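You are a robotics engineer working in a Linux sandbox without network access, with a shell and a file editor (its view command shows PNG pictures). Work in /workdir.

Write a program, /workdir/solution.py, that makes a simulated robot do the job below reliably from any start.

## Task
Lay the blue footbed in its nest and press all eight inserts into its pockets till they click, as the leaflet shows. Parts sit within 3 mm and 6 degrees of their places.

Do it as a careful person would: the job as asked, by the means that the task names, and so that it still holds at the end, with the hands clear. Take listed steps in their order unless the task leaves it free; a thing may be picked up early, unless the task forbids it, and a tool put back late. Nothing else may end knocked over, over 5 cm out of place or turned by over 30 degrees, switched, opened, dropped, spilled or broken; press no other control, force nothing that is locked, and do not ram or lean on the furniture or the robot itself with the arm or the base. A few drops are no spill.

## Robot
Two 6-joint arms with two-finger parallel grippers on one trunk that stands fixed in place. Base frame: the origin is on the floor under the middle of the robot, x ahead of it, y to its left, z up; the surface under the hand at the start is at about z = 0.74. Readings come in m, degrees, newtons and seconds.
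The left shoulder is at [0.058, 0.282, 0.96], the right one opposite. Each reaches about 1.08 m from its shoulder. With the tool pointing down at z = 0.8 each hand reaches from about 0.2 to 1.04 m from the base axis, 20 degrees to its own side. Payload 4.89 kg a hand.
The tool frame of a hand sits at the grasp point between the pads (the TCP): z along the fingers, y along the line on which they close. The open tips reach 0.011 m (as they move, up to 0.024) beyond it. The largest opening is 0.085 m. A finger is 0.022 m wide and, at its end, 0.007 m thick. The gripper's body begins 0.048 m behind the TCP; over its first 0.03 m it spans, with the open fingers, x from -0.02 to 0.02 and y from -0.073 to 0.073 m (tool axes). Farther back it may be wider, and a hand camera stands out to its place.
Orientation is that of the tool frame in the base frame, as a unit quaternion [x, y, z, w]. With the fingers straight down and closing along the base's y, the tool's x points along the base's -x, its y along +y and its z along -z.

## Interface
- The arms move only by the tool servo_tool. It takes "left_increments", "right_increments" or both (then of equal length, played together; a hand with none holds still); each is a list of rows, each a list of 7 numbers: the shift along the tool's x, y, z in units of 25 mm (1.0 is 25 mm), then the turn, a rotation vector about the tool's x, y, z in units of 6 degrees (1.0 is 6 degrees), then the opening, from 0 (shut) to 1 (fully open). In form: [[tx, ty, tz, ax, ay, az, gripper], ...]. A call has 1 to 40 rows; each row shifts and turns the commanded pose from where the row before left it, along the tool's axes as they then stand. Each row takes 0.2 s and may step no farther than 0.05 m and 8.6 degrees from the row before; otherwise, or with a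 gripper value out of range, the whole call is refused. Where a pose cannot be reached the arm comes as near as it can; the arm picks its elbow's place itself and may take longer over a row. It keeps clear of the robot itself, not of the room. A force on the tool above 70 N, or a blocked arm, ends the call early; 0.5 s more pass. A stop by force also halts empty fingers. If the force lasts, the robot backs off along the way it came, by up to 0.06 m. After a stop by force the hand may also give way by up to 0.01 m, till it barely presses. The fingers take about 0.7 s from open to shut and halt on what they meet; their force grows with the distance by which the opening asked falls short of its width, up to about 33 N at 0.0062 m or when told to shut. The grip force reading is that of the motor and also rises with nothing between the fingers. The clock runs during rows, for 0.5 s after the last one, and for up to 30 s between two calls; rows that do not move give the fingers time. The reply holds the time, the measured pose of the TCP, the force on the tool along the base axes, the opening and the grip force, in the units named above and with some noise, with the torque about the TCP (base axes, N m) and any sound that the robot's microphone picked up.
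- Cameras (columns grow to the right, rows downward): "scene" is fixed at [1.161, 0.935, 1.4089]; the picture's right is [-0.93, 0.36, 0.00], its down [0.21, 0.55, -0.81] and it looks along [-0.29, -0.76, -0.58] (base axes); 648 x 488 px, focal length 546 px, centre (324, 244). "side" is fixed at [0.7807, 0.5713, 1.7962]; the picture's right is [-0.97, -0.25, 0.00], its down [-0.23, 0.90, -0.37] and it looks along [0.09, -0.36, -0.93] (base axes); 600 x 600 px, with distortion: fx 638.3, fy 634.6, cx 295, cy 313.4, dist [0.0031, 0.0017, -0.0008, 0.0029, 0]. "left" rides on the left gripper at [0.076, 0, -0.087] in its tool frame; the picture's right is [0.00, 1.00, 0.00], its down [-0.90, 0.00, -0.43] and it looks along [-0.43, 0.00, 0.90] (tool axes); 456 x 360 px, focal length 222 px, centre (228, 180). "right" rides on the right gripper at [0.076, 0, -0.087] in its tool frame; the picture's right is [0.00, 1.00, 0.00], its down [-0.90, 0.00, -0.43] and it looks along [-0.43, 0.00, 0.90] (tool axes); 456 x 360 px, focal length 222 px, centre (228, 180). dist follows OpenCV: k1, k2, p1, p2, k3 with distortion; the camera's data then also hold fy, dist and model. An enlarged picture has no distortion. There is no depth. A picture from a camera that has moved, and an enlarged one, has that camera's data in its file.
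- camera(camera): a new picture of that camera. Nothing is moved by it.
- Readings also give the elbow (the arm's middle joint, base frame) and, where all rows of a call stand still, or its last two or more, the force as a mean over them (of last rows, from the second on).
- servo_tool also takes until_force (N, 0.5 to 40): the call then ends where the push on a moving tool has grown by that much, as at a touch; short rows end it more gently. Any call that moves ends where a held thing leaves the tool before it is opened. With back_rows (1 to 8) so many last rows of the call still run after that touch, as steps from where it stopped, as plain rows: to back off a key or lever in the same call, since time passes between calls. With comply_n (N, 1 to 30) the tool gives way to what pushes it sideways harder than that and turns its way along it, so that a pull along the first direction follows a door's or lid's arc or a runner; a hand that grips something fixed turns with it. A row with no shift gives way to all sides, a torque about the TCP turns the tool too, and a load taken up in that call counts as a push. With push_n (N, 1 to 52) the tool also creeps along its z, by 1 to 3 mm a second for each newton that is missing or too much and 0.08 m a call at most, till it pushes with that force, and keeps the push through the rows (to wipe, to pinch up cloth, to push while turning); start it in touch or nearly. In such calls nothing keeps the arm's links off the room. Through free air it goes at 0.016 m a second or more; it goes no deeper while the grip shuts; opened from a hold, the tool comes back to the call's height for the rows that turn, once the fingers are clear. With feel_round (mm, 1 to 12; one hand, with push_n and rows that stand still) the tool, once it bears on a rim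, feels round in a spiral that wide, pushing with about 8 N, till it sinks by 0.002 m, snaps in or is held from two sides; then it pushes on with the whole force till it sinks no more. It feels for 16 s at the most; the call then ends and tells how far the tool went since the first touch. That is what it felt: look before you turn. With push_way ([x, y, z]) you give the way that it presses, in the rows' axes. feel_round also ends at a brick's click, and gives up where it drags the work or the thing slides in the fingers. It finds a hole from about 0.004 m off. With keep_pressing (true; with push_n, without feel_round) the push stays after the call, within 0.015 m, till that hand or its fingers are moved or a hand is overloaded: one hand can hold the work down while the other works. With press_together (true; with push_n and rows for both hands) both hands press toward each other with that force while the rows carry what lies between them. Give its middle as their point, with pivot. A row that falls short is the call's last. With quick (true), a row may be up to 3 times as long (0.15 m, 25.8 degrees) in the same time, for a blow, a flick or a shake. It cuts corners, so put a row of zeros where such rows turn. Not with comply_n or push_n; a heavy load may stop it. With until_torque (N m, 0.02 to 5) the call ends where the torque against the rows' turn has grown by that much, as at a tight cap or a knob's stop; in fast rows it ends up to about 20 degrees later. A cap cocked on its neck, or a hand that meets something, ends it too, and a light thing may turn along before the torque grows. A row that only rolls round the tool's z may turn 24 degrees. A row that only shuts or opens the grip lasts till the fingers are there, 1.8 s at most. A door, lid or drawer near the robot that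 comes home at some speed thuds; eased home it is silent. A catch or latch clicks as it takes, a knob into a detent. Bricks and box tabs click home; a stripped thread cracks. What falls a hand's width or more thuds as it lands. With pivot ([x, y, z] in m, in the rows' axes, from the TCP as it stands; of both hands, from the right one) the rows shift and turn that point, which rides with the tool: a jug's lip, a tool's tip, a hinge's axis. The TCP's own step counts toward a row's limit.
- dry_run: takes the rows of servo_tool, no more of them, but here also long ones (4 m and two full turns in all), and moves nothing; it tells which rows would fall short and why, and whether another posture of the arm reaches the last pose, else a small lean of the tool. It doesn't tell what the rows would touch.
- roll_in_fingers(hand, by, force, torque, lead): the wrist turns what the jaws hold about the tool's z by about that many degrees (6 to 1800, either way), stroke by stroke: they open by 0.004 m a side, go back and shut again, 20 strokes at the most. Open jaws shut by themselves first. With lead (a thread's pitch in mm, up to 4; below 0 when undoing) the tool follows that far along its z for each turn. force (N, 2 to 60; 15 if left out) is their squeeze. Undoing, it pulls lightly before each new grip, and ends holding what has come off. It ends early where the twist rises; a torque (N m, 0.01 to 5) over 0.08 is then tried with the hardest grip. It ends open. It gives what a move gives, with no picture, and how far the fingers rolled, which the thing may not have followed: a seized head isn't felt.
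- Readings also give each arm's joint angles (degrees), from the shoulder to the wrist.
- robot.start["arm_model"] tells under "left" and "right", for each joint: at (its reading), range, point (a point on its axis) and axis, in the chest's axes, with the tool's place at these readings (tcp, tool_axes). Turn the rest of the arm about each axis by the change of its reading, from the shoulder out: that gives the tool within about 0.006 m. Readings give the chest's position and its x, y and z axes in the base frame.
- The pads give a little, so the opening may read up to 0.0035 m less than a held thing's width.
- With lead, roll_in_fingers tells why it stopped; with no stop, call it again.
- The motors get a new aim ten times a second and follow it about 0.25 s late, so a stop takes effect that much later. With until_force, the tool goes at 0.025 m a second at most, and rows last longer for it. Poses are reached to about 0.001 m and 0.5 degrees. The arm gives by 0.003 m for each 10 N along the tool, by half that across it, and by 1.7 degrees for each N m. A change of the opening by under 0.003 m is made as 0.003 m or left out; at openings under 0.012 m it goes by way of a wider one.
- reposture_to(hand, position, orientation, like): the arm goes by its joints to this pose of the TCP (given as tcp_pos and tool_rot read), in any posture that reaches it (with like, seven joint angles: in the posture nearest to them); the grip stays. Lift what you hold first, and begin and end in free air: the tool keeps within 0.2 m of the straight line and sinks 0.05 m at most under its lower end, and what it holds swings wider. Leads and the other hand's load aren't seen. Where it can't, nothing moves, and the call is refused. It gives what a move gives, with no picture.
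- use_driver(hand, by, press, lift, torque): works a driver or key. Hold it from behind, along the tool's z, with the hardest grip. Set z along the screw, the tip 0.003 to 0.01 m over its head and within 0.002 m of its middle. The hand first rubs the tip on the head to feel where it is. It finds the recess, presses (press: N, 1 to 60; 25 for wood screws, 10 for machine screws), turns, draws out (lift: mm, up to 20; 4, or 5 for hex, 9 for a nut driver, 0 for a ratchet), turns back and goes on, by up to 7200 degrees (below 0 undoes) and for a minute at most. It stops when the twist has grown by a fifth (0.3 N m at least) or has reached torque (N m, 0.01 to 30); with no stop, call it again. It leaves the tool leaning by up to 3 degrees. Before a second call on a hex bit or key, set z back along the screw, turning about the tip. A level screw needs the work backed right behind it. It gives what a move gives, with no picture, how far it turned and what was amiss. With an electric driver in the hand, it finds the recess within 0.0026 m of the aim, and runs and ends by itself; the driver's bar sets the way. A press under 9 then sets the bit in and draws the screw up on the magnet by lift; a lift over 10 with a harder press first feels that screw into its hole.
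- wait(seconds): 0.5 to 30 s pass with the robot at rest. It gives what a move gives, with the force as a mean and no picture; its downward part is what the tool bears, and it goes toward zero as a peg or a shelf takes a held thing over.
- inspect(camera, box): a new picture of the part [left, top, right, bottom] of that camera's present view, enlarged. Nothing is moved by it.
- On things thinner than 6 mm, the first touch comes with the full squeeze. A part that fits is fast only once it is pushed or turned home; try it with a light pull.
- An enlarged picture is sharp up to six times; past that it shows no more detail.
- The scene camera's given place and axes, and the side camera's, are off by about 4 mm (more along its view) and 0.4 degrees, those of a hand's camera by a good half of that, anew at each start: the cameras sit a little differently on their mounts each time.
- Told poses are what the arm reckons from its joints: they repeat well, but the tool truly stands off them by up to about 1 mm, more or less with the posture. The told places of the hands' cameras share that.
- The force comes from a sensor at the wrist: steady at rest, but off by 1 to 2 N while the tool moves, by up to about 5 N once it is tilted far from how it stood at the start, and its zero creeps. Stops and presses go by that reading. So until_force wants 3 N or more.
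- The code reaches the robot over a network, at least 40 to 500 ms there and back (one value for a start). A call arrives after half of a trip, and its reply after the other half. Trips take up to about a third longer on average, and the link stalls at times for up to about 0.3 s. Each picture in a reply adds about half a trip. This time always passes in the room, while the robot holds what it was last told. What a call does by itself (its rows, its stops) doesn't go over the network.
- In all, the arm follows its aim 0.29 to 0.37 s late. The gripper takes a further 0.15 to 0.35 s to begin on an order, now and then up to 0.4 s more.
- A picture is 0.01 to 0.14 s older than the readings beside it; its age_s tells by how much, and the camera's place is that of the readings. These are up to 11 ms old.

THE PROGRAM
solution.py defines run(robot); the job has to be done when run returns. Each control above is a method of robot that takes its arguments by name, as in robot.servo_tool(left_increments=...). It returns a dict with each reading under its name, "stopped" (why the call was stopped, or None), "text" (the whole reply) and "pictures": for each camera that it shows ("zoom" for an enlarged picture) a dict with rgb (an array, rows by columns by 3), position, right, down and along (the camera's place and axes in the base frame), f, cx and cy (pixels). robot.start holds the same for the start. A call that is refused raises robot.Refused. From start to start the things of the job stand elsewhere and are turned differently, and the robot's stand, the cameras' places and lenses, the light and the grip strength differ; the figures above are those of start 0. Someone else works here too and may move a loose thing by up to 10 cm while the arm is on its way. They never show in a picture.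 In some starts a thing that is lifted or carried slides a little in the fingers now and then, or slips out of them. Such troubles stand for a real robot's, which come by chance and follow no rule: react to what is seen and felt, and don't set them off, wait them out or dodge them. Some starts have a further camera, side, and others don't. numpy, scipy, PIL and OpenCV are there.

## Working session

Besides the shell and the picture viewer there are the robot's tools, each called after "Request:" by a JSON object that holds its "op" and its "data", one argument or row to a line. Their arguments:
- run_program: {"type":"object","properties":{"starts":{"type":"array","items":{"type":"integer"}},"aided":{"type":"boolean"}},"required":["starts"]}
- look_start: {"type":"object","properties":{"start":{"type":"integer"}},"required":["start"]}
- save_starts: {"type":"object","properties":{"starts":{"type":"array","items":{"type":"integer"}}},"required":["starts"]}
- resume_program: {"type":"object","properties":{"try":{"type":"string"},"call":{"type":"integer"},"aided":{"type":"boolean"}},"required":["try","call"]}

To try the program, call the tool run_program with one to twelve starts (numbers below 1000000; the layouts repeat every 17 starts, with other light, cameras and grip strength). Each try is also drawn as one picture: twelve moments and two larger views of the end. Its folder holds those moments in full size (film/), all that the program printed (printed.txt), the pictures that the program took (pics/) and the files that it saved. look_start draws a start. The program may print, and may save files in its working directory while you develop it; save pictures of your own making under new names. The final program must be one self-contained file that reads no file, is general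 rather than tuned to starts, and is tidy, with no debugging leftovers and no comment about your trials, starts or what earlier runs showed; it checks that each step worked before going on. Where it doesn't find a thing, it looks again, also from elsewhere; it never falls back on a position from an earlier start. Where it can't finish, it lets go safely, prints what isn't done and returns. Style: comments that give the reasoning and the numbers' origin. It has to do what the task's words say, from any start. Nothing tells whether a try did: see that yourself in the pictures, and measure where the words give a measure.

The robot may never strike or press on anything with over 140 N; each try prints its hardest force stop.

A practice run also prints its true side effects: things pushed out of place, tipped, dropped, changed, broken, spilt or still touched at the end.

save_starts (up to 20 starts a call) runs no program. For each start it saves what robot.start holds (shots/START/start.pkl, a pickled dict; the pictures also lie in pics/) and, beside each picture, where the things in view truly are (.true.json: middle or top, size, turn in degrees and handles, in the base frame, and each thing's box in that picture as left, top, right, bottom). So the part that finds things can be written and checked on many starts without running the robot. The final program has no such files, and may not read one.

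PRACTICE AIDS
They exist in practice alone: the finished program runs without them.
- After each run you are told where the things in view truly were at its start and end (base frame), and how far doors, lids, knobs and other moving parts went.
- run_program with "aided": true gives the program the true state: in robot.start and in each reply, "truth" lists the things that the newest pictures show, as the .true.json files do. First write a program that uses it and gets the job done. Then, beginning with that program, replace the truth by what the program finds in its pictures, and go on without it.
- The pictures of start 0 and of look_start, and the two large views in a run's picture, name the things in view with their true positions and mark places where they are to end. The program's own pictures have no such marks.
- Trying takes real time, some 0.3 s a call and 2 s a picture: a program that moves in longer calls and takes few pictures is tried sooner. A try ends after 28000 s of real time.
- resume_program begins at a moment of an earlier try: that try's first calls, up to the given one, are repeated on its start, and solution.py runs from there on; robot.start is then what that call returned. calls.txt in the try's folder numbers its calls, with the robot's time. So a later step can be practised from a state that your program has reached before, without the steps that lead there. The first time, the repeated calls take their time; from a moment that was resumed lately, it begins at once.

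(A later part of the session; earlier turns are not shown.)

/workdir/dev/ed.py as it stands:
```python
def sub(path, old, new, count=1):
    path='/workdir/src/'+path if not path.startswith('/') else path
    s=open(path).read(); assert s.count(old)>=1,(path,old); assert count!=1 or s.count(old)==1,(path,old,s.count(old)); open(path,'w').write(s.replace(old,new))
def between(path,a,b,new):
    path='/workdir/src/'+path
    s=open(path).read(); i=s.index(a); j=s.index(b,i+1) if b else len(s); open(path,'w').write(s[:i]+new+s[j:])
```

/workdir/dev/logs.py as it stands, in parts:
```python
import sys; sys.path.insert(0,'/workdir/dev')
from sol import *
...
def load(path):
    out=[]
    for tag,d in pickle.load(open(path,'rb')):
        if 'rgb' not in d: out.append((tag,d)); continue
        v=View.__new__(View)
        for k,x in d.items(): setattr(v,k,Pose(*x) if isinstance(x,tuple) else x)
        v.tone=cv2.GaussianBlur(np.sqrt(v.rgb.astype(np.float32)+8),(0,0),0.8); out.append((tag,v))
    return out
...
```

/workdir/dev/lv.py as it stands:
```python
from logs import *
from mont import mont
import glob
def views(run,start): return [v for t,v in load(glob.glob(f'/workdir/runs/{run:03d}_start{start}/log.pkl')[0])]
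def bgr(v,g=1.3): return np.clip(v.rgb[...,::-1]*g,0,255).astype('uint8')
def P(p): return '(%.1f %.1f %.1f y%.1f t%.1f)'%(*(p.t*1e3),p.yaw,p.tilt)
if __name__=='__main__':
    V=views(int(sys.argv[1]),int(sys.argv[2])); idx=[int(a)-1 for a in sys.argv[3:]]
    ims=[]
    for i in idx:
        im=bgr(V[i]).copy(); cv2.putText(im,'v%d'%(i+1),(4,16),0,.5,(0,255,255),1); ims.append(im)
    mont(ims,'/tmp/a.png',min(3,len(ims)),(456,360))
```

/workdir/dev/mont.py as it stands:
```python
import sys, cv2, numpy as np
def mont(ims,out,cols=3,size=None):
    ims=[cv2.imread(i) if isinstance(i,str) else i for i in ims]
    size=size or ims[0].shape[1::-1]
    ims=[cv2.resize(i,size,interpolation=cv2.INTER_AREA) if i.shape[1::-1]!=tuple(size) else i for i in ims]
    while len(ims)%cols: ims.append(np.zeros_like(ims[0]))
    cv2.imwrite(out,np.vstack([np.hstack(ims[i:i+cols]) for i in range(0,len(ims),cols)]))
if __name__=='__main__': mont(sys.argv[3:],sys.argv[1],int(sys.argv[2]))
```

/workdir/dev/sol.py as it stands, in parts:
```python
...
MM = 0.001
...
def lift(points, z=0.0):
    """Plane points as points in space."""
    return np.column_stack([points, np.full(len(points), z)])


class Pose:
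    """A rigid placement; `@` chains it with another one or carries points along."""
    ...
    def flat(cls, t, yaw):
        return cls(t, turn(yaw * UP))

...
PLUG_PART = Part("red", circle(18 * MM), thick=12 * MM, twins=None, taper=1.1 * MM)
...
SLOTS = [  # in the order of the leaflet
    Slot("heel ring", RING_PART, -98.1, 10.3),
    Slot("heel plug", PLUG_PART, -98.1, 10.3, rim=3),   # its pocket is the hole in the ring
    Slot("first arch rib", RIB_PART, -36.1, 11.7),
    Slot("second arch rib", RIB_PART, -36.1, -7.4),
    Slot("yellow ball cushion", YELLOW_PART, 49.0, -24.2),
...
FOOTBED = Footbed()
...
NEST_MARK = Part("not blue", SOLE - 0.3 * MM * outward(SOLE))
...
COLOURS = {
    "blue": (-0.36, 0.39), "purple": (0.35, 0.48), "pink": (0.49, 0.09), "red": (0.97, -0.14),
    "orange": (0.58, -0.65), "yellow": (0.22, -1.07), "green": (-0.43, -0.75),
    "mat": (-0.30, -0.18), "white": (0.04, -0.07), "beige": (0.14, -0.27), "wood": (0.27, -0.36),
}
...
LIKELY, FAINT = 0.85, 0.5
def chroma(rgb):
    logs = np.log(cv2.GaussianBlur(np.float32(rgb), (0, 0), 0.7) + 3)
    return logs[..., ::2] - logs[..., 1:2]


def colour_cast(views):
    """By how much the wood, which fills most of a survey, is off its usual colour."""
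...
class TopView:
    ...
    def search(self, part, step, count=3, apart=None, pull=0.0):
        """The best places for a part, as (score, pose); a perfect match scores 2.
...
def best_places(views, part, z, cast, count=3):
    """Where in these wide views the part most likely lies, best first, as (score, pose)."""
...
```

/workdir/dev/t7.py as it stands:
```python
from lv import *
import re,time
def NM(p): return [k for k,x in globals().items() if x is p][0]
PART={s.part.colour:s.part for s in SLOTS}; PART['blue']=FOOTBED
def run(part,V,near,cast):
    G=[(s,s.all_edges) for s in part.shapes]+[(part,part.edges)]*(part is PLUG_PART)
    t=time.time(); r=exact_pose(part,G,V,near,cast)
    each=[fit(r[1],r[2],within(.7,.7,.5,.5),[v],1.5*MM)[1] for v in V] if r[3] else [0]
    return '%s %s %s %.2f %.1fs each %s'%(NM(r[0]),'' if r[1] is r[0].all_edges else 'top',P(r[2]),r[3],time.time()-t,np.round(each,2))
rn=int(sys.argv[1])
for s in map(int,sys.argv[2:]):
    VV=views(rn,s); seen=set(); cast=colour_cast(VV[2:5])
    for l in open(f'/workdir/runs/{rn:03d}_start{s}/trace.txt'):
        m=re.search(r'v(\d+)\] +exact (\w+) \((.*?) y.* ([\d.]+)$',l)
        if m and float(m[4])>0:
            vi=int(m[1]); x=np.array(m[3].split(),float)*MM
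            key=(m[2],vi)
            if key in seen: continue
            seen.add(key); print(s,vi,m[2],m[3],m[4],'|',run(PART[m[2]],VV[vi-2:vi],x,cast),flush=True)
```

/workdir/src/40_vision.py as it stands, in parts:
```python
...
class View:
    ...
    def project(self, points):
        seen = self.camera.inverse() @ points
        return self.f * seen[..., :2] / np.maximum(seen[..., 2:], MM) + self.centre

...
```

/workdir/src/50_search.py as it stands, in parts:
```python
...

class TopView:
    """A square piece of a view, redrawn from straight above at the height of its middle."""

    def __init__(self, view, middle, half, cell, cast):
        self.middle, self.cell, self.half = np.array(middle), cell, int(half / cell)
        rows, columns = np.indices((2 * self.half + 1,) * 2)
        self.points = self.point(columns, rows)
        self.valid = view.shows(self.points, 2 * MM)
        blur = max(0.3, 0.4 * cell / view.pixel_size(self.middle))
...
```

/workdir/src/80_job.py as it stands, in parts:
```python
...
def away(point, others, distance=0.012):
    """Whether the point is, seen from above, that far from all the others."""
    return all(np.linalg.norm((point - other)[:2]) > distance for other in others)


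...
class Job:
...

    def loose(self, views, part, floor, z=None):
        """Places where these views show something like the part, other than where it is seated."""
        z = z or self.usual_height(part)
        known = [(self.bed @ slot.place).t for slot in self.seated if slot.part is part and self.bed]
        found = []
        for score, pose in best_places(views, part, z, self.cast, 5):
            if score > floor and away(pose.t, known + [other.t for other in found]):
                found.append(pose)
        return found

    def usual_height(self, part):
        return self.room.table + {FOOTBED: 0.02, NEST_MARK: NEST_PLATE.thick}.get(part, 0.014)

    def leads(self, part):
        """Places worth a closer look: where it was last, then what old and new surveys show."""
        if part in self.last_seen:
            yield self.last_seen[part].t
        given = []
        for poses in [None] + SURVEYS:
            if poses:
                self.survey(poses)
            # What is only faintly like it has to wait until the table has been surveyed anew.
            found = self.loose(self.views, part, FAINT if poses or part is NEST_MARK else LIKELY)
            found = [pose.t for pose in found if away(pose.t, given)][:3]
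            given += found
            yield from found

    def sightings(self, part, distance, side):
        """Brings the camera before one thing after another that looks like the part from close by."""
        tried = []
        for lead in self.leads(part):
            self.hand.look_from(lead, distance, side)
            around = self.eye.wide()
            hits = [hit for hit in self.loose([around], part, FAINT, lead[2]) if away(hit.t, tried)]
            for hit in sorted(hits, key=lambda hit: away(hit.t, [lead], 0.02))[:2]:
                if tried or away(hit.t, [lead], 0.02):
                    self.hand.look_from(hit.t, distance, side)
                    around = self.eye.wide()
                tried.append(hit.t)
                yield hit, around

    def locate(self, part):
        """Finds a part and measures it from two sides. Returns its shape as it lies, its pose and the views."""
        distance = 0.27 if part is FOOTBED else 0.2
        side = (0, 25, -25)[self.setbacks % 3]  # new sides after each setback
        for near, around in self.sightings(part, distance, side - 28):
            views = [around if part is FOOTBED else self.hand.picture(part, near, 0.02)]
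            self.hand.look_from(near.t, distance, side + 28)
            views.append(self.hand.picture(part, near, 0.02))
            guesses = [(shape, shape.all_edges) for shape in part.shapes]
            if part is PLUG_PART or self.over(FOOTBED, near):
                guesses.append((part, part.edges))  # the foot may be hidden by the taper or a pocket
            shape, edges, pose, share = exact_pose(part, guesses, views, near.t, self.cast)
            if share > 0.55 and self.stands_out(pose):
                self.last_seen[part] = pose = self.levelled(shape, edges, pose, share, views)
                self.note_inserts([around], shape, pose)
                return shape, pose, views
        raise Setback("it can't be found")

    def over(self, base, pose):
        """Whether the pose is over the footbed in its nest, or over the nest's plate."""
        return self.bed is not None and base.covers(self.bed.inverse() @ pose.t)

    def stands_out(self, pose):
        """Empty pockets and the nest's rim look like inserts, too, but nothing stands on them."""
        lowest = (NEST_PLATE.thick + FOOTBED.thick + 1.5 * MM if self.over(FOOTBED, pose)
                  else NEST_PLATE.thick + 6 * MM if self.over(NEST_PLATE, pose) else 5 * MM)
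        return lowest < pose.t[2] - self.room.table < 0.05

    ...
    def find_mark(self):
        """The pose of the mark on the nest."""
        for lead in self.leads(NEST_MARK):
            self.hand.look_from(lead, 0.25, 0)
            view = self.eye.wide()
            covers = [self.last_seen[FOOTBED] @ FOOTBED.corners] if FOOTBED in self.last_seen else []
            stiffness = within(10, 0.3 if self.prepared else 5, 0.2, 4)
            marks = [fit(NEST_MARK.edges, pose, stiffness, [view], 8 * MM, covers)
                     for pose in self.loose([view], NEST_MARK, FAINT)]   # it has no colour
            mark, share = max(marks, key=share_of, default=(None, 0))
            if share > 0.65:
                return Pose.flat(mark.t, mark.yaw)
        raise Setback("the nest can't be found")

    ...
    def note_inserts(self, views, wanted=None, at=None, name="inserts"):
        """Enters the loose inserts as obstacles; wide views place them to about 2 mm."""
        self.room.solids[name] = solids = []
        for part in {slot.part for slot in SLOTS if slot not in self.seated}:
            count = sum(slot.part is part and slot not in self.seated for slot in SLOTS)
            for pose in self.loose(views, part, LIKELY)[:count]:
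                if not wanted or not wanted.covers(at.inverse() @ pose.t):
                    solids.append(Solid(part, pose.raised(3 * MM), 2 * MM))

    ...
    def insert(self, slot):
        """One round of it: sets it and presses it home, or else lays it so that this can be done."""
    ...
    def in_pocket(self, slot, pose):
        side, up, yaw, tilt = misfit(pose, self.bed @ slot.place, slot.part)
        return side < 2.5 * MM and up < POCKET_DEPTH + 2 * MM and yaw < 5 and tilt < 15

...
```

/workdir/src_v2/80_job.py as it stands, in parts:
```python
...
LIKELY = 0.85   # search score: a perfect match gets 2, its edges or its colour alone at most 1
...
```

```bash
cd /workdir; cat > /tmp/e.py <<'E'
import sys; sys.path.insert(0,'/workdir/dev')
from ed import *
between('80_job.py','    def loose(','    def usual_height(','''    def places_like(self, part, views, floor, z=None):
        """Where these wide views show something like the part, best first."""
        found = []
        for score, pose in best_places(views, part, z or self.usual_height(part), self.cast, 5):
            if score > floor and away(pose.t, [other.t for other in found]):
                found.append(pose)
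        return found

''')
sub('80_job.py','self.loose(self.views, part, FAINT','self.places_like(part, self.views, FAINT')
sub('80_job.py','self.loose([around], part, FAINT','self.places_like(part, [around], FAINT')
sub('80_job.py','self.loose([view], NEST_MARK, FAINT','self.places_like(NEST_MARK, [view], FAINT')
sub('80_job.py','self.loose(views, part, LIKELY','self.places_like(part, views, LIKELY')
sub('80_job.py','''            if part is PLUG_PART or self.over(FOOTBED, near):
                guesses.append((part, part.edges))  # the foot may be hidden by the taper or a pocket
''','''            if self.over(FOOTBED, near):    # a pocket hides the foot
                guesses += [(shape, shape.edges) for shape in part.shapes]
''')
sub('80_job.py','''            if share > 0.55 and self.stands_out(pose):
''','''            done = any(slot.part is part and self.in_pocket(slot, pose) for slot in self.seated)
            if share > 0.6 and self.stands_out(pose) and not done:
''')
sub('/workdir/dev/t7.py','+[(part,part.edges)]*(part is PLUG_PART)','+[(s,s.edges) for s in part.shapes]*int(near[2]>.7625)')
sub('/workdir/dev/t7.py','if m and float(m[4])>0:','if m and float(m[4])>0 and m[2]=="red":')
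E
python3 /tmp/e.py; dev/build.sh dev/trace.py; cd dev; (python3 t7.py 20 102 103 104 105 106 107 108 109 110 111 112 118 > /tmp/o1.txt &  timeout 550 python3 t7.py 21 120 122 124 125 126 130 > /tmp/o2.txt; wait); cat /tmp/o1.txt; awk '$2<100' /tmp/o2.txt
```

```text
102 28 red 815.8 90.6 751.3 0.64 | PLUG_PART  (815.8 90.7 752.0 y-0.0 t0.8) 0.85 1.3s each [0.89 0.81]
103 28 red 779.0 21.3 759.5 0.78 | PLUG_PART  (778.9 21.5 760.5 y0.0 t2.0) 0.86 1.3s each [0.86 0.86]
104 28 red 893.9 -52.6 752.4 0.96 | PLUG_PART  (893.8 -52.5 752.7 y0.0 t0.2) 0.93 1.4s each [0.92 0.95]
105 33 red 795.0 75.6 760.0 0.92 | PLUG_PART  (794.8 75.5 760.3 y-0.0 t1.9) 0.89 1.3s each [0.9  0.89]
106 28 red 732.7 168.5 754.6 0.92 | PLUG_PART  (732.7 168.5 754.7 y-10.0 t35.6) 0.91 4.7s each [0.91 0.91]
107 28 red 725.0 28.3 760.8 0.96 | PLUG_PART  (725.1 28.2 760.5 y0.0 t1.4) 0.89 1.4s each [0.87 0.91]
108 28 red 765.5 72.8 751.8 0.86 | PLUG_PART  (765.1 73.1 752.5 y0.0 t1.3) 0.89 1.3s each [0.88 0.91]
109 32 red 784.0 131.4 751.2 0.98 | PLUG_PART  (784.2 131.4 750.8 y-0.0 t0.3) 0.89 1.2s each [0.89 0.88]
110 28 red 660.8 23.4 760.4 0.95 | PLUG_PART  (660.7 23.4 760.7 y0.0 t1.4) 0.87 1.4s each [0.86 0.87]
111 28 red 712.1 18.8 760.5 0.97 | PLUG_PART  (712.1 18.7 760.2 y0.0 t0.8) 0.87 1.3s each [0.87 0.87]
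112 28 red 685.7 45.1 760.2 0.96 | PLUG_PART  (685.8 45.1 760.2 y-0.0 t0.5) 0.85 1.3s each [0.87 0.83]
118 29 red 741.1 11.6 759.0 0.99 | PLUG_PART  (741.0 11.7 759.3 y-0.0 t0.3) 0.87 1.3s each [0.86 0.87]
120 71 red 846.8 209.2 764.7 0.65 | PLUG_PART top (846.3 209.8 766.4 y0.0 t5.1) 0.77 16.6s each [0.79 0.78]
120 76 red 846.5 209.2 765.1 0.68 | PLUG_PART top (846.1 209.4 766.1 y-0.1 t5.6) 0.73 15.6s each [0.76 0.73]
120 82 red 847.2 211.7 765.4 0.67 | PLUG_PART top (846.9 212.1 766.8 y0.9 t5.7) 0.76 14.3s each [0.77 0.76]
120 87 red 846.8 211.2 765.3 0.71 | PLUG_PART top (846.4 211.6 766.5 y0.0 t5.0) 0.77 16.1s each [0.78 0.78]
120 96 red 779.2 20.4 759.1 0.85 | PLUG_PART  (779.5 20.4 759.0 y0.0 t1.1) 0.86 1.4s each [0.87 0.85]
122 35 red 795.6 75.0 761.5 0.95 | PLUG_PART  (795.7 74.9 761.0 y-0.0 t1.3) 0.86 1.1s each [0.86 0.86]
122 46 red 816.3 94.8 752.2 0.63 | PLUG_ON_TOP  (815.8 95.5 753.9 y0.0 t0.7) 0.92 1.3s each [0.91 0.93]
122 54 red 941.1 111.0 766.8 0.77 | PLUG_ON_TOP top (942.3 111.1 768.7 y0.0 t1.8) 0.91 2.4s each [0.92 0.91]
122 59 red 941.5 110.9 766.2 0.72 | PLUG_ON_TOP top (942.1 111.1 768.4 y-0.1 t1.9) 0.93 9.0s each [0.93 0.93]
122 64 red 941.7 111.2 765.4 0.70 | PLUG_ON_TOP top (942.1 110.9 767.8 y0.0 t1.1) 0.94 2.4s each [0.94 0.94]
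122 69 red 941.5 111.4 765.8 0.71 | PLUG_ON_TOP top (941.9 111.1 768.3 y0.3 t1.8) 0.93 8.7s each [0.94 0.93]
122 74 red 941.6 111.0 765.8 0.74 | PLUG_ON_TOP top (942.3 111.0 768.3 y0.2 t1.7) 0.93 8.2s each [0.92 0.95]
122 79 red 941.7 111.1 765.3 0.73 | PLUG_ON_TOP top (942.8 110.6 767.1 y0.0 t0.7) 0.96 2.0s each [0.96 0.96]
122 84 red 941.0 110.6 767.5 0.68 | PLUG_ON_TOP top (942.2 111.0 768.1 y0.0 t1.5) 0.93 2.0s each [0.93 0.93]
122 89 red 940.9 111.3 767.0 0.67 | PLUG_ON_TOP top (942.6 110.9 768.0 y-0.0 t1.3) 0.95 1.9s each [0.95 0.95]
122 94 red 941.7 111.4 765.8 0.73 | PLUG_ON_TOP top (942.3 110.8 767.8 y0.0 t1.0) 0.94 1.9s each [0.94 0.95]
122 99 red 941.4 110.6 767.4 0.75 | PLUG_ON_TOP top (942.6 111.0 768.3 y0.0 t1.5) 0.93 2.0s each [0.93 0.93]
125 43 red 765.2 72.2 752.9 0.89 | PLUG_PART  (765.2 72.2 752.6 y0.0 t1.1) 0.83 1.2s each [0.82 0.85]
125 49 red 870.4 317.7 766.8 0.69 | PLUG_PART top (870.1 318.1 768.1 y0.1 t5.9) 0.77 12.8s each [0.79 0.76]
125 54 red 871.0 317.9 765.5 0.68 | PLUG_PART top (870.4 317.7 766.7 y-0.1 t5.4) 0.73 13.9s each [0.76 0.72]
125 60 red 870.9 317.5 766.0 0.66 | PLUG_PART top (870.8 318.1 766.3 y0.1 t5.7) 0.71 14.5s each [0.72 0.7 ]
125 65 red 871.5 317.1 765.5 0.69 | PLUG_PART top (871.2 317.4 766.1 y-0.0 t5.6) 0.70 14.5s each [0.68 0.72]
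125 71 red 871.1 317.4 765.6 0.68 | PLUG_PART top (870.6 317.6 766.6 y0.3 t4.8) 0.72 14.1s each [0.71 0.74]
125 76 red 870.8 318.0 765.8 0.67 | PLUG_PART top (870.8 318.4 766.0 y0.4 t6.5) 0.72 13.9s each [0.71 0.73]
125 82 red 871.0 317.6 766.4 0.71 | PLUG_PART top (870.8 317.5 766.8 y-0.0 t5.4) 0.72 14.5s each [0.72 0.71]
125 87 red 871.4 317.8 761.4 0.71 | PLUG_PART  (871.5 317.4 765.8 y0.5 t6.8) 0.52 8.1s each [0.47 0.54]
125 99 red 841.3 245.7 773.1 0.94 | PLUG_PART top (841.0 245.7 773.4 y-0.0 t0.4) 0.97 2.8s each [0.98 0.97]
126 50 red 784.0 131.7 751.1 0.93 | PLUG_PART  (784.1 131.5 750.9 y0.0 t1.2) 0.86 1.2s each [0.85 0.87]
126 61 red 782.2 200.4 748.6 0.61 | PLUG_ON_TOP  (781.2 200.8 751.1 y0.0 t0.4) 0.93 1.3s each [0.92 0.93]
126 72 red 765.1 243.6 756.6 0.51 | PLUG_ON_SIDE  (770.4 239.8 758.9 y-36.8 t6.5) 0.93 1.3s each [0.91 0.91]
126 80 red 772.1 240.9 751.6 0.49 | PLUG_ON_SIDE  (770.9 239.9 758.4 y-36.9 t5.3) 0.92 1.3s each [0.91 0.91]
126 88 red 772.5 241.2 751.3 0.54 | PLUG_ON_SIDE  (771.8 239.6 757.8 y-36.8 t5.0) 0.91 1.3s each [0.9  0.91]
126 92 red 767.3 344.3 765.3 0.64 | PLUG_PART top (767.3 344.2 765.6 y0.9 t6.6) 0.71 16.4s each [0.67 0.74]
126 97 red 768.1 344.2 764.5 0.63 | PLUG_PART top (767.9 344.8 765.9 y0.1 t6.6) 0.71 15.2s each [0.7  0.74]
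130 37 red 707.9 18.8 760.0 0.92 | PLUG_PART  (708.1 18.6 759.2 y-0.0 t0.6) 0.89 1.3s each [0.89 0.9 ]
130 48 red 845.6 114.2 749.2 0.63 | PLUG_ON_TOP  (845.2 115.0 750.9 y0.0 t0.3) 0.91 1.2s each [0.88 0.94]
130 59 red 889.0 125.2 751.2 0.98 | PLUG_PART  (888.9 125.3 751.5 y0.0 t0.3) 0.88 1.1s each [0.91 0.85]
130 77 red 846.8 147.0 752.6 0.50 | PLUG_ON_SIDE  (847.6 150.3 758.1 y32.6 t9.6) 0.86 1.1s each [0.88 0.76]
130 88 red 847.2 147.2 751.7 0.54 | PLUG_ON_SIDE  (845.6 149.0 757.5 y32.3 t10.0) 0.86 1.2s each [0.9  0.77]
```

```bash
cd /workdir/dev; cat > t9.py <<'E'
from lv import *
import re
PART={s.part.colour:s.part for s in SLOTS}; PART['blue']=FOOTBED
R=collections.defaultdict(list)
for d in sorted(glob.glob('/workdir/runs/02[012]_start*')):
    s=d.split('start')[1]; VV=[v for t,v in load(d+'/log.pkl')]; cast=colour_cast(VV[2:5]); seen=set()
    for l in open(d+'/trace.txt'):
        m=re.search(r'v(\d+)\] +exact (\w+) \((.*?) y(.*?) t(.*?)\).* ([\d.]+)$',l)
        if m and float(m[6])>.55 and float(m[5])<20:
            vi=int(m[1]); x=np.array(m[3].split(),float)*MM; part=PART[m[2]]
            key=(m[2],*(x[:2]/.01).round())
            if key in seen: continue
            seen.add(key); pose=Pose.flat(x,float(m[4])); o=[]
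            for v in VV[vi-2:vi]:
                c,r=np.int32(np.clip(v.project(pose@lift(part.outline-2*MM*part.normals)),0,v.size-1)).T
                o.append(np.linalg.norm(np.median(chroma(v.rgb)[r,c],0)-cast-COLOURS[part.colour]))
            R[m[2]].append((round(min(o),2),round(max(o),2),d[-12:],vi,m[3]))
for k,v in R.items():
    v.sort(reverse=True); print(k,len(v)); [print('   ',x) for x in v[:9 if k=='red' else 3]]
E
python3 t9.py
```

```text
blue 77
    (np.float64(0.18), np.float64(0.32), '021_start125', 18, '902.9 370.6 768.6')
    (np.float64(0.16), np.float64(0.16), '021_start124', 14, '858.1 419.9 748.9')
    (np.float64(0.14), np.float64(0.16), '021_start125', 14, '853.9 505.9 749.5')
orange 29
    (np.float64(0.27), np.float64(0.38), '020_start104', 22, '864.8 -9.2 749.0')
    (np.float64(0.15), np.float64(0.23), '021_start124', 101, '766.1 200.6 766.4')
    (np.float64(0.13), np.float64(0.17), '020_start107', 22, '664.6 -32.6 756.6')
red 36
    (np.float64(0.79), np.float64(0.79), '021_start125', 49, '870.4 317.7 766.8')
    (np.float64(0.77), np.float64(0.79), '021_start130', 144, '945.3 163.2 763.8')
    (np.float64(0.76), np.float64(0.79), '021_start130', 91, '944.3 162.1 764.8')
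    (np.float64(0.76), np.float64(0.76), '021_start126', 92, '767.3 344.3 765.3')
    (np.float64(0.74), np.float64(0.78), '021_start123', 416, '938.7 346.3 765.9')
    (np.float64(0.73), np.float64(0.76), '021_start120', 71, '846.8 209.2 764.7')
    (np.float64(0.26), np.float64(0.4), '021_start124', 118, '758.8 143.7 750.7')
    (np.float64(0.26), np.float64(0.33), '021_start124', 129, '771.6 190.1 762.2')
    (np.float64(0.26), np.float64(0.29), '020_start104', 28, '893.9 -52.6 752.4')
white 59
    (np.float64(0.2), np.float64(0.2), '020_start110', 59, '821.9 240.7 757.4')
    (np.float64(0.19), np.float64(0.19), '021_start125', 236, '865.5 253.2 757.6')
    (np.float64(0.18), np.float64(0.19), '021_start124', 165, '830.8 205.4 758.1')
yellow 17
    (np.float64(0.19), np.float64(0.29), '020_start105', 52, '850.1 44.1 754.7')
    (np.float64(0.16), np.float64(0.35), '020_start111', 61, '707.6 -11.5 756.7')
    (np.float64(0.11), np.float64(0.23), '020_start106', 55, '741.4 83.3 757.1')
green 21
    (np.float64(0.15), np.float64(0.35), '020_start106', 61, '722.2 -22.1 757.5')
    (np.float64(0.14), np.float64(0.18), '020_start102', 70, '882.4 278.5 769.2')
    (np.float64(0.13), np.float64(0.33), '020_start118', 58, '766.3 -134.3 756.3')
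pink 15
    (np.float64(0.04), np.float64(0.05), '020_start103', 68, '818.9 60.2 756.4')
    (np.float64(0.04), np.float64(0.04), '020_start112', 74, '819.9 4.5 755.2')
    (np.float64(0.03), np.float64(0.06), '020_start110', 89, '863.4 -49.8 757.0')
purple 16
    (np.float64(0.07), np.float64(0.15), '020_start106', 73, '680.5 22.7 757.7')
    (np.float64(0.06), np.float64(0.1), '020_start107', 69, '715.7 -83.4 756.5')
    (np.float64(0.06), np.float64(0.09), '020_start112', 80, '680.0 -47.4 758.5')
```

```bash
cd /workdir; cat > /tmp/e.py <<'E'
import sys; sys.path.insert(0,'/workdir/dev')
from ed import *
sub('50_search.py','''class TopView:''','''def has_colour(part, pose, views, cast):
    """Whether some view shows the part's colour just inside its outline; glare shifts it by up to 0.4."""
    for view in views:
        pixels = view.project(pose @ lift(part.outline - 2 * MM * part.normals))
        column, row = np.int32(np.clip(pixels, 0, view.size - 1)).T
        if np.linalg.norm(np.median(chroma(view.rgb)[row, column], axis=0) - cast - COLOURS[part.colour]) < 0.5:
            return True
    return False


class TopView:''')
sub('80_job.py','''            if share > 0.6 and self.stands_out(pose) and not done:
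''','''            if share > 0.6 and has_colour(shape, pose, views, self.cast) and self.stands_out(pose) and not done:
''')
E
python3 /tmp/e.py; dev/build.sh dev/trace.py dev/drop.py
```

```text
(no output)
```

Request:
{"op": "run_program", "data": {
  "starts": [121,122,123,124,125,126],
  "aided": true
}}

```text
start 121: the program ran to its end; ended at 1291 s after 420 calls; force stops 0; side effects: none; picture: runs/023_start121/film.png
truly, at the start (base frame, m): footbed nest middle [0.892, 0.221, 0.751], turned 166.0 degrees; blue footbed middle [1.107, 0.361, 0.76], turned -53.0 degrees; heel ring middle [0.864, -0.01, 0.744], turned -38.0 degrees; arch rib middle [0.664, 0.123, 0.744], turned -159.0 degrees; arch rib middle [0.612, 0.036, 0.75], turned -77.0 degrees; green ball cushion middle [0.819, -0.144, 0.75], turned -84.0 degrees; yellow ball cushion middle [0.8, -0.05, 0.752], turned -35.0 degrees; purple toe cushion middle [0.716, -0.083, 0.752], turned -130.0 degrees; pink toe cushion middle [0.731, 0.048, 0.752], turned -167.0 degrees; heel plug middle [0.893, -0.053, 0.746], turned -86.0 degrees; yellow cloth middle [0.621, -0.237, 0.756], its own corners [[0.586, -0.209, 0.759], [0.526, -0.306, 0.741], [0.622, -0.171, 0.751], [0.695, -0.212, 0.745]], 23% lying open; cushion board middle [0.73, -0.037, 0.744], turned -135.0 degrees
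truly, at the end (base frame, m): footbed nest middle [0.892, 0.221, 0.751], turned 166.0 degrees; blue footbed middle [0.891, 0.221, 0.756], turned 166.0 degrees; heel ring middle [0.984, 0.187, 0.76], turned -55.0 degrees; arch rib middle [0.664, 0.123, 0.744], turned -159.0 degrees; arch rib middle [0.612, 0.036, 0.75], turned -77.0 degrees; green ball cushion middle [0.819, -0.144, 0.75], turned -84.0 degrees; yellow ball cushion middle [0.8, -0.05, 0.752], turned -35.0 degrees; purple toe cushion middle [0.716, -0.083, 0.752], turned -130.0 degrees; pink toe cushion middle [0.731, 0.048, 0.752], turned -167.0 degrees; heel plug middle [0.8, 0.142, 0.749], turned 4.0 degrees; cushion board middle [0.73, -0.037, 0.744], turned -135.0 degrees; yellow cloth middle [0.621, -0.237, 0.756], its own corners [[0.586, -0.209, 0.759], [0.526, -0.306, 0.741], [0.622, -0.171, 0.751], [0.695, -0.212, 0.745]], 23% lying open
Could not press in the heel plug. Inserts not pressed in: heel plug, first arch rib, second arch rib, yellow ball cushion, green ball cushion, pink toe cushion, purple toe cushion.

start 122: the program ran to its end; ended at 1338 s after 422 calls; force stops 0; side effects: none; picture: runs/023_start122/film.png
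truly, at the start (base frame, m): footbed nest middle [0.906, 0.204, 0.751], turned 117.0 degrees; blue footbed middle [1.122, 0.411, 0.76], turned -17.0 degrees; heel ring middle [0.733, 0.035, 0.752], turned -115.0 degrees; arch rib middle [0.713, 0.135, 0.75], turned -108.0 degrees; arch rib middle [0.658, 0.043, 0.752], turned -138.0 degrees; green ball cushion middle [0.802, -0.099, 0.752], turned -127.0 degrees; yellow ball cushion middle [0.849, 0.043, 0.751], turned 59.0 degrees; purple toe cushion middle [0.751, -0.048, 0.752], turned -130.0 degrees; pink toe cushion middle [0.863, -0.038, 0.752], turned -144.0 degrees; heel plug middle [0.795, 0.076, 0.754], turned 126.0 degrees; yellow cloth middle [0.656, -0.202, 0.756], its own corners [[0.622, -0.174, 0.759], [0.561, -0.271, 0.741], [0.658, -0.136, 0.751], [0.731, -0.177, 0.745]], 23% lying open; cushion board middle [0.766, -0.002, 0.744], turned -135.0 degrees
truly, at the end (base frame, m): footbed nest middle [0.906, 0.204, 0.751], turned 117.0 degrees; blue footbed middle [0.906, 0.204, 0.756], turned 117.0 degrees; heel ring middle [0.941, 0.112, 0.76], turned -106.0 degrees; arch rib middle [0.713, 0.135, 0.75], turned -109.0 degrees; arch rib middle [0.658, 0.043, 0.752], turned -138.0 degrees; green ball cushion middle [0.802, -0.099, 0.752], turned -127.0 degrees; yellow ball cushion middle [0.849, 0.043, 0.751], turned 59.0 degrees; purple toe cushion middle [0.751, -0.048, 0.752], turned -130.0 degrees; pink toe cushion middle [0.863, -0.038, 0.752], turned -144.0 degrees; heel plug middle [0.8, 0.143, 0.749], turned 0.0 degrees; cushion board middle [0.766, -0.002, 0.744], turned -135.0 degrees
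To lay the footbed in its nest: it is no longer where it was seen.
Could not press in the heel plug. Inserts not pressed in: heel plug, first arch rib, second arch rib, yellow ball cushion, green ball cushion, pink toe cushion, purple toe cushion.

start 123: the program ran to its end; ended at 874 s after 449 calls; force stops 0; side effects: none; picture: runs/023_start123/film.png
truly, at the start (base frame, m): footbed nest middle [0.861, 0.284, 0.751], turned -135.0 degrees; blue footbed middle [1.116, 0.471, 0.76], turned -57.0 degrees; heel ring middle [0.656, 0.099, 0.752], turned 49.0 degrees; arch rib middle [0.683, 0.266, 0.744], turned -58.0 degrees; arch rib middle [0.571, 0.128, 0.751], turned 8.0 degrees; green ball cushion middle [0.722, -0.022, 0.752], turned -128.0 degrees; yellow ball cushion middle [0.741, 0.083, 0.752], turned -141.0 degrees; purple toe cushion middle [0.68, 0.023, 0.752], turned -130.0 degrees; pink toe cushion middle [0.792, 0.033, 0.752], turned -144.0 degrees; heel plug middle [0.73, 0.166, 0.749], turned 149.0 degrees; yellow cloth middle [0.585, -0.131, 0.756], its own corners [[0.551, -0.103, 0.759], [0.491, -0.2, 0.741], [0.587, -0.065, 0.751], [0.66, -0.106, 0.745]], 23% lying open; cushion board middle [0.695, 0.069, 0.744], turned -135.0 degrees
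truly, at the end (base frame, m): footbed nest middle [0.861, 0.284, 0.751], turned -135.0 degrees; blue footbed middle [0.862, 0.284, 0.756], turned -135.0 degrees; heel ring middle [0.939, 0.346, 0.76], turned 74.0 degrees; arch rib middle [0.896, 0.301, 0.76], turned -136.0 degrees; arch rib middle [0.883, 0.315, 0.76], turned 45.0 degrees; green ball cushion middle [0.847, 0.236, 0.76], turned -136.0 degrees; yellow ball cushion middle [0.811, 0.267, 0.76], turned -135.0 degrees; purple toe cushion middle [0.807, 0.196, 0.76], turned -135.0 degrees; pink toe cushion middle [0.776, 0.227, 0.76], turned -135.0 degrees; heel plug middle [0.939, 0.346, 0.761], turned 115.0 degrees; cushion board middle [0.695, 0.069, 0.744], turned -135.0 degrees; yellow cloth middle [0.585, -0.131, 0.756], its own corners [[0.551, -0.103, 0.759], [0.491, -0.2, 0.741], [0.587, -0.065, 0.751], [0.66, -0.106, 0.745]], 23% lying open
To press in the second arch rib: it is no longer where it was seen.
To press in the second arch rib: the move was cut short (stopped in row 4 (left hand): the held thing left the tool; the commanded pose is now the measured one).
The footbed lies in its nest with all eight inserts clicked home.

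start 124: the program ran to its end; ended at 812 s after 401 calls; force stops 0; side effects: none; picture: runs/023_start124/film.png
truly, at the start (base frame, m): footbed nest middle [0.865, 0.193, 0.751], turned -32.0 degrees; blue footbed middle [1.088, 0.335, 0.76], turned -69.0 degrees; heel ring middle [0.665, -0.033, 0.752], turned -135.0 degrees; arch rib middle [0.681, 0.099, 0.751], turned 134.0 degrees; arch rib middle [0.623, 0.008, 0.752], turned -138.0 degrees; green ball cushion middle [0.793, -0.169, 0.75], turned 175.0 degrees; yellow ball cushion middle [0.769, -0.04, 0.752], turned -120.0 degrees; purple toe cushion middle [0.716, -0.083, 0.752], turned -130.0 degrees; pink toe cushion middle [0.822, -0.087, 0.752], turned 88.0 degrees; heel plug middle [0.725, 0.028, 0.754], turned -135.0 degrees; yellow cloth middle [0.621, -0.237, 0.756], its own corners [[0.586, -0.209, 0.759], [0.526, -0.306, 0.741], [0.622, -0.171, 0.751], [0.695, -0.212, 0.745]], 23% lying open; cushion board middle [0.73, -0.037, 0.744], turned -135.0 degrees
truly, at the end (base frame, m): footbed nest middle [0.865, 0.193, 0.751], turned -32.0 degrees; blue footbed middle [0.865, 0.192, 0.756], turned -32.0 degrees; heel ring middle [0.789, 0.254, 0.76], turned -106.0 degrees; arch rib middle [0.831, 0.206, 0.76], turned 148.0 degrees; arch rib middle [0.842, 0.222, 0.76], turned -32.0 degrees; green ball cushion middle [0.916, 0.188, 0.76], turned -33.0 degrees; yellow ball cushion middle [0.894, 0.146, 0.76], turned -33.0 degrees; purple toe cushion middle [0.964, 0.158, 0.76], turned -33.0 degrees; pink toe cushion middle [0.94, 0.121, 0.76], turned -32.0 degrees; heel plug middle [0.789, 0.254, 0.761], turned -122.0 degrees; cushion board middle [0.731,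 -0.037, 0.744], turned -135.0 degrees; yellow cloth middle [0.621, -0.237, 0.756], its own corners [[0.586, -0.209, 0.759], [0.526, -0.306, 0.741], [0.622, -0.171, 0.751], [0.695, -0.212, 0.745]], 23% lying open
The footbed lies in its nest with all eight inserts clicked home.

start 125: the program ran to its end; ended at 1302 s after 436 calls; force stops 0; side effects: none; picture: runs/023_start125/film.png
truly, at the start (base frame, m): footbed nest middle [0.879, 0.219, 0.751], turned -79.0 degrees; blue footbed middle [1.091, 0.361, 0.76], turned -52.0 degrees; heel ring middle [0.665, -0.033, 0.752], turned -135.0 degrees; arch rib middle [0.616, 0.121, 0.744], turned 16.0 degrees; arch rib middle [0.623, 0.008, 0.752], turned -138.0 degrees; green ball cushion middle [0.785, -0.164, 0.752], turned 138.0 degrees; yellow ball cushion middle [0.862, -0.06, 0.752], turned -57.0 degrees; purple toe cushion middle [0.716, -0.083, 0.752], turned -130.0 degrees; pink toe cushion middle [0.802, -0.086, 0.752], turned 47.0 degrees; heel plug middle [0.765, 0.072, 0.746], turned 28.0 degrees; yellow cloth middle [0.621, -0.237, 0.756], its own corners [[0.586, -0.209, 0.759], [0.526, -0.306, 0.741], [0.622, -0.171, 0.751], [0.695, -0.212, 0.745]], 23% lying open; cushion board middle [0.73, -0.037, 0.744], turned -135.0 degrees
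truly, at the end (base frame, m): footbed nest middle [0.879, 0.219, 0.751], turned -79.0 degrees; blue footbed middle [0.878, 0.22, 0.756], turned -80.0 degrees; heel ring middle [0.87, 0.318, 0.76], turned -105.0 degrees; arch rib middle [0.616, 0.121, 0.744], turned 16.0 degrees; arch rib middle [0.623, 0.008, 0.752], turned -138.0 degrees; green ball cushion middle [0.785, -0.164, 0.752], turned 138.0 degrees; yellow ball cushion middle [0.862, -0.06, 0.752], turned -57.0 degrees; purple toe cushion middle [0.716, -0.083, 0.752], turned -130.0 degrees; pink toe cushion middle [0.802, -0.086, 0.752], turned 47.0 degrees; heel plug middle [0.778, 0.239, 0.749], turned 90.0 degrees; cushion board middle [0.73, -0.037, 0.744], turned -135.0 degrees; yellow cloth middle [0.621, -0.237, 0.756], its own corners [[0.586, -0.209, 0.759], [0.526, -0.306, 0.741], [0.622, -0.171, 0.751], [0.695, -0.212, 0.745]], 23% lying open
Could not press in the heel plug. Inserts not pressed in: heel plug, first arch rib, second arch rib, yellow ball cushion, green ball cushion, pink toe cushion, purple toe cushion.

start 126: the program ran to its end; ended at 1333 s after 414 calls; force stops 0; side effects: none; picture: runs/023_start126/film.png
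truly, at the start (base frame, m): footbed nest middle [0.842, 0.279, 0.751], turned -35.0 degrees; blue footbed middle [1.068, 0.487, 0.76], turned -16.0 degrees; heel ring middle [0.629, 0.074, 0.752], turned -135.0 degrees; arch rib middle [0.698, 0.236, 0.744], turned -29.0 degrees; arch rib middle [0.588, 0.114, 0.752], turned -138.0 degrees; green ball cushion middle [0.731, -0.028, 0.752], turned -127.0 degrees; yellow ball cushion middle [0.741, 0.083, 0.752], turned -141.0 degrees; purple toe cushion middle [0.68, 0.023, 0.752], turned -130.0 degrees; pink toe cushion middle [0.694, 0.156, 0.752], turned -169.0 degrees; heel plug middle [0.783, 0.132, 0.746], turned 61.0 degrees; yellow cloth middle [0.585, -0.131, 0.756], its own corners [[0.551, -0.103, 0.759], [0.491, -0.2, 0.741], [0.587, -0.065, 0.751], [0.66, -0.106, 0.745]], 23% lying open; cushion board middle [0.695, 0.069, 0.744], turned -135.0 degrees
truly, at the end (base frame, m): footbed nest middle [0.842, 0.279, 0.751], turned -35.0 degrees; blue footbed middle [0.842, 0.279, 0.756], turned -35.0 degrees; heel ring middle [0.767, 0.344, 0.76], turned -110.0 degrees; arch rib middle [0.698, 0.236, 0.744], turned -29.0 degrees; arch rib middle [0.588, 0.114, 0.752], turned -138.0 degrees; green ball cushion middle [0.731, -0.028, 0.752], turned -127.0 degrees; yellow ball cushion middle [0.741, 0.083, 0.752], turned -141.0 degrees; purple toe cushion middle [0.68, 0.023, 0.752], turned -130.0 degrees; pink toe cushion middle [0.694, 0.156, 0.752], turned -169.0 degrees; heel plug middle [0.759, 0.219, 0.749], turned 137.0 degrees; cushion board middle [0.695, 0.069, 0.744], turned -135.0 degrees; yellow cloth middle [0.585, -0.131, 0.756], its own corners [[0.551, -0.103, 0.759], [0.491, -0.2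, 0.741], [0.587, -0.065, 0.751], [0.66, -0.106, 0.745]], 23% lying open
Could not press in the heel plug. Inserts not pressed in: heel plug, first arch rib, second arch rib, yellow ball cushion, green ball cushion, pink toe cushion, purple toe cushion.
```

```bash
cd /workdir; for s in 121 125; do echo; grep -n "" runs/023_start$s/trace.txt | sed -n '/heel plug/,$p' | cut -d: -f2- | head -48 | cut -c1-190; done
```

```text
[99 v32] == press in the heel plug t 241.2
[104 v35]  exact red (893.2 -52.4 752.3 y0.0 t0.3) PLUG_PART  0.92
[104 v35]  levelled d(0.01 0.00 -0.40 | -0.3 -0.1 0.0) 0.92
[104 v35]  plan 144 ('cost 4.6 w 18.0 bite 4.5', 'take', '(891.4 -52.4 772.3 y-180.0 t16.0)', 'goal', '(984.5 187.9 774.9 y16.1 t0.0)')
[108 v36]   feel 4 False d(0.06 -0.48 -0.07 | 0.1 -0.1 0.0) F[-1.0, -0.7, 0.7] op 28.4 gf 0.0
[109 v36]   jaws 13.0 F[-1.2, -0.7, 0.4] op 17.6 gf 9.5 d(0.06 -0.38 0.03 | 0.2 -0.1 0.0)
[110 v36]  took d(0.60 0.01 -0.00 | -0.0 -0.0 0.0) 0.94 F[-0.7, -0.2, -0.4] op 17.6 gf 9.2
[112 v36] DROPPED heel plug [0.907, -0.019, 0.746] tilt 180
[112 v36] !! SETBACK the move was cut short (test drop)
[112 v36] == lay the footbed in its nest t 265.5
[117 v38]  exact blue (891.6 221.7 760.6 y166.1 t0.6) FOOTBED  0.83
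[117 v38]  levelled d(0.01 0.02 0.30 | 0.6 0.0 -0.0) 0.83
[117 v38]  in nest True d(-0.59 -0.18 0.21 | -0.0 0.0 0.3) 0.90
[117 v38] == press in the heel plug t 275.1
[124 v42]  exact red (907.8 -19.5 751.5 y0.0 t0.6) PLUG_ON_TOP  0.92
[124 v42]  levelled d(-0.03 0.06 0.34 | -0.4 -0.4 0.0) 0.91
[124 v42]  top [-0. -0. -1.] [-0.  0. -1.]
[124 v42]  plan 480 ('cost 10.2 w 15.8 bite 4.5', 'take', '(907.8 -13.2 772.4 y-90.0 t32.0)', 'goal', '(780.0 80.0 755.2 y0.0 t64.0)')
[128 v43]   feel 4 False d(-0.13 -0.15 -0.45 | 0.2 -0.2 0.0) F[-2.9, 0.6, 1.2] op 25.6 gf 0.1
[129 v43]   jaws 10.8 F[-2.6, 0.4, 1.4] op 16.8 gf 14.9 d(-0.03 -0.25 -0.25 | 0.2 -0.2 0.0)
[130 v43]  took d(-1.03 0.49 -0.02 | -0.0 0.0 0.0) 0.92 F[-2.6, 0.9, 0.5] op 16.8 gf 15.1
[132 v43] DROPPED heel plug [0.823, 0.135, 0.746] tilt 180
[132 v43] !! SETBACK the move was cut short (test drop)
[132 v43] == lay the footbed in its nest t 319.7
[137 v45]  exact blue (891.7 221.8 760.6 y166.1 t0.1) FOOTBED  0.79
[137 v45]  levelled d(0.02 0.00 0.26 | -0.1 0.1 0.0) 0.79
[137 v45]  in nest True d(-0.68 -0.55 0.21 | -0.0 0.0 0.3) 0.90
[137 v45] == press in the heel plug t 331.2
[144 v49]  exact red (823.3 135.7 751.4 y0.0 t0.1) PLUG_ON_TOP  0.94
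[144 v49]  levelled d(0.02 -0.01 0.44 | 0.1 0.1 -0.0) 0.94
[144 v49]  top [-0. -0. -1.] [ 0. -0. -1.]
[144 v49]  plan 480 ('cost 11.8 w 15.8 bite 4.5', 'take', '(823.4 141.8 772.4 y-90.0 t32.0)', 'goal', '(800.0 140.0 755.2 y-0.0 t64.0)')
[148 v50]   feel 4 False d(-0.21 0.26 -0.65 | -0.2 0.1 -0.1) F[-2.8, 0.5, 1.6] op 26.0 gf 0.0
[149 v50]   jaws 10.8 F[-3.5, 0.5, 1.4] op 17.2 gf 15.9 d(-0.21 0.26 -0.65 | 0.3 0.1 -0.1)
[150 v50]  took d(-1.45 -0.60 -0.02 | -0.0 0.0 0.0) 0.93 F[-3.2, 0.7, 0.5] op 17.2 gf 16.5
[153 v50]   feel 3.0 False d(-0.36 0.02 -0.31 | -0.1 0.1 0.4) F[0.3, 0.3, -1.0] op 17.2 gf 15.7
[153 v50]   lowered short -0.33 pre [-0.36 -0.08 -0.01] goal (800.0 140.0 754.2 y-0.0 t64.0)
[154 v50]   jaws 20.8 F[0.1, 0.3, -1.2] op 21.2 gf 0.0 d(-0.36 0.02 -0.21 | -0.1 0.1 0.4)
[155 v50] == press in the heel plug t 397.6
[160 v53]  exact red (801.0 141.0 758.5 y2.7 t7.7) PLUG_ON_SIDE  0.90
[160 v53]  not level
[160 v53]  top [0. 1. 0.] [-0.06  0.99 -0.08]
[160 v53]  plan 240 None
[160 v53]  plan 4 ('cost 10.5 w 17.0 bite 12.0', 'take', '(799.7 146.2 770.9 y-87.3 t32.0)', 'goal', '(800.0 140.0 759.1 y2.7 t64.0)')
[160 v53]  plan 4 ('cost 10.5 w 17.0 bite 12.0', 'take', '(801.3 146.0 770.9 y-102.3 t32.0)', 'goal', '(800.0 140.0 759.1 y-12.3 t64.0)')
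[160 v53]  plan 4 ('cost 10.4 w 17.0 bite 12.0', 'take', '(798.1 145.9 770.9 y-72.3 t32.0)', 'goal', '(800.0 140.0 759.1 y17.7 t64.0)')
[160 v53]  plan 4 ('cost 10.5 w 17.0 bite 12.0', 'take', '(779.7 146.2 770.9 y-87.3 t32.0)', 'goal', '(780.0 140.0 759.1 y2.7 t64.0)')
[160 v53]  plan 4 ('cost 10.5 w 17.0 bite 12.0', 'take', '(799.7 126.2 770.9 y-87.3 t32.0)', 'goal', '(800.0 120.0 759.1 y2.7 t64.0)')

[114 v36] == press in the heel plug t 274.8
[115 v36]   astray d(2.05 -0.70 -2.49 | 0.1 -0.2 0.1)
[120 v39]  exact red (765.1 72.2 752.9 y0.0 t0.7) PLUG_PART  0.83
[120 v39]  levelled d(-0.01 0.03 -1.20 | 0.6 0.4 0.0) 0.84
[120 v39]  plan 144 ('cost 2.2 w 18.0 bite 4.5', 'take', '(765.1 72.2 771.6 y-180.0 t0.0)', 'goal', '(870.0 318.2 774.7 y25.3 t0.0)')
[124 v40]   feel 4 False d(-0.58 0.07 -0.23 | -0.0 0.2 -0.1) F[-0.3, 0.1, 0.4] op 28.4 gf 0.0
[125 v40]   jaws 13.0 F[-0.9, -0.1, 2.8] op 17.6 gf 14.8 d(0.02 0.07 0.37 | -0.0 0.4 -0.0)
[126 v40]  took d(0.56 -0.11 0.02 | 0.0 -0.0 0.0) 0.82 F[-0.2, 0.1, -0.2] op 17.6 gf 14.5
[128 v40] DROPPED heel plug [0.819, 0.199, 0.758] tilt 0
[128 v40] !! SETBACK the move was cut short (test drop)
[128 v40] == lay the footbed in its nest t 302.9
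[133 v42]  exact blue (877.2 219.7 760.7 y-79.9 t0.7) FOOTBED  0.73
[133 v42]  levelled d(-0.03 0.04 -0.05 | -0.0 0.7 0.0) 0.72
[133 v42]  in nest True d(0.39 -0.64 0.30 | 0.0 -0.0 0.4) 0.82
[133 v42] == press in the heel plug t 311.5
[140 v46]  exact red (818.2 199.2 764.8 y0.0 t2.2) PLUG_PART  0.85
[140 v46]  levelled d(0.13 -0.08 -1.18 | -0.9 -2.0 0.0) 0.77
[140 v46]  plan 144 ('cost 7.0 w 18.0 bite 4.5', 'take', '(815.8 200.6 784.6 y-30.0 t24.0)', 'goal', '(870.0 318.1 774.7 y10.2 t0.0)')
[144 v47]   feel 4 False d(0.53 0.04 -0.64 | 0.2 -0.2 0.1) F[0.3, -0.1, -0.2] op 27.6 gf 0.0
[145 v47]   jaws 13.0 F[0.7, 0.0, -0.2] op 17.2 gf 12.9 d(0.53 0.04 -0.54 | 0.2 -0.2 0.1)
[146 v47]  took d(-0.30 -0.13 0.02 | 0.0 0.0 -0.0) 0.82 F[0.4, 0.3, 0.0] op 17.2 gf 12.9
[148 v47] DROPPED heel plug [0.824, 0.234, 0.761] tilt 90
[148 v47] !! SETBACK the move was cut short (test drop)
[148 v47] == lay the footbed in its nest t 346.2
[153 v49]  exact blue (877.4 219.7 760.8 y-79.8 t0.8) FOOTBED  0.73
[153 v49]  levelled d(-0.08 0.11 -0.14 | -0.2 0.8 -0.0) 0.72
[153 v49]  in nest True d(0.19 -1.33 0.35 | 0.0 -0.0 0.5) 0.82
[153 v49] == press in the heel plug t 358.4
[160 v53]  exact red (822.9 234.8 770.3 y95.0 t6.1) PLUG_ON_SIDE  0.93
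[160 v53]  not level
[160 v53]  top [0. 1. 0.] [-0.99 -0.09 -0.09]
[160 v53]  plan 240 None
[160 v53]  plan 4 ('cost 10.4 w 17.0 bite 12.0', 'take', '(773.8 239.5 770.7 y-175.0 t32.0)', 'goal', '(780.0 240.0 758.9 y95.0 t64.0)')
[160 v53]  plan 4 ('cost 10.4 w 17.0 bite 12.0', 'take', '(773.8 219.5 770.7 y-175.0 t32.0)', 'goal', '(780.0 220.0 758.9 y95.0 t64.0)')
[160 v53]  plan 4 ('cost 10.4 w 17.0 bite 12.0', 'take', '(773.8 259.5 770.7 y-175.0 t32.0)', 'goal', '(780.0 260.0 758.9 y95.0 t64.0)')
[160 v53]  plan 4 ('cost 10.4 w 17.0 bite 12.0', 'take', '(773.8 199.5 770.7 y-175.0 t32.0)', 'goal', '(780.0 200.0 758.9 y95.0 t64.0)')
[160 v53]  plan 4 ('cost 10.4 w 17.0 bite 12.0', 'take', '(773.9 241.1 770.7 y170.0 t32.0)', 'goal', '(780.0 240.0 758.9 y80.0 t64.0)')
[160 v53]  plan 4 ('cost 10.4 w 17.0 bite 12.0', 'take', '(774.2 237.9 770.7 y20.0 t32.0)', 'goal', '(780.0 240.0 758.9 y110.0 t64.0)')
[160 v53]  plan 4 ('cost 10.4 w 17.0 bite 12.0', 'take', '(773.9 221.1 770.7 y170.0 t32.0)', 'goal', '(780.0 220.0 758.9 y80.0 t64.0)')
[160 v53]  plan 4 ('cost 10.4 w 17.0 bite 12.0', 'take', '(774.2 217.9 770.7 y20.0 t32.0)', 'goal', '(780.0 220.0 758.9 y110.0 t64.0)')
[160 v53]  plan 4 ('cost 10.4 w 17.0 bite 12.0', 'take', '(753.8 239.5 770.7 y-175.0 t32.0)', 'goal', '(760.0 240.0 758.9 y95.0 t64.0)')
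[160 v53]  plan 4 ('cost 10.4 w 17.0 bite 12.0', 'take', '(753.8 219.5 770.7 y-175.0 t32.0)', 'goal', '(760.0 220.0 758.9 y95.0 t64.0)')
[160 v53]  plan 4 ('cost 10.4 w 17.0 bite 12.0', 'take', '(774.2 257.9 770.7 y20.0 t32.0)', 'goal', '(780.0 260.0 758.9 y110.0 t64.0)')
[160 v53]  plan 4 ('cost 10.4 w 17.0 bite 12.0', 'take', '(753.8 259.5 770.7 y-175.0 t32.0)', 'goal', '(760.0 260.0 758.9 y95.0 t64.0)')
[160 v53]  plan 4 ('cost 10.4 w 17.0 bite 12.0', 'take', '(773.8 179.5 770.7 y-175.0 t32.0)', 'goal', '(780.0 180.0 758.9 y95.0 t64.0)')
[160 v53]  plan 4 ('cost 10.4 w 17.0 bite 12.0', 'take', '(753.8 199.5 770.7 y-175.0 t32.0)', 'goal', '(760.0 200.0 758.9 y95.0 t64.0)')
[160 v53]  plan 4 ('cost 10.6 w 17.0 bite 12.0', 'take', '(773.9 201.1 770.7 y170.0 t32.0)', 'goal', '(780.0 200.0 758.9 y80.0 t64.0)')
[160 v53]  plan 4 ('cost 10.4 w 17.0 bite 12.0', 'take', '(774.2 197.9 770.7 y20.0 t32.0)', 'goal', '(780.0 200.0 758.9 y110.0 t64.0)')
```

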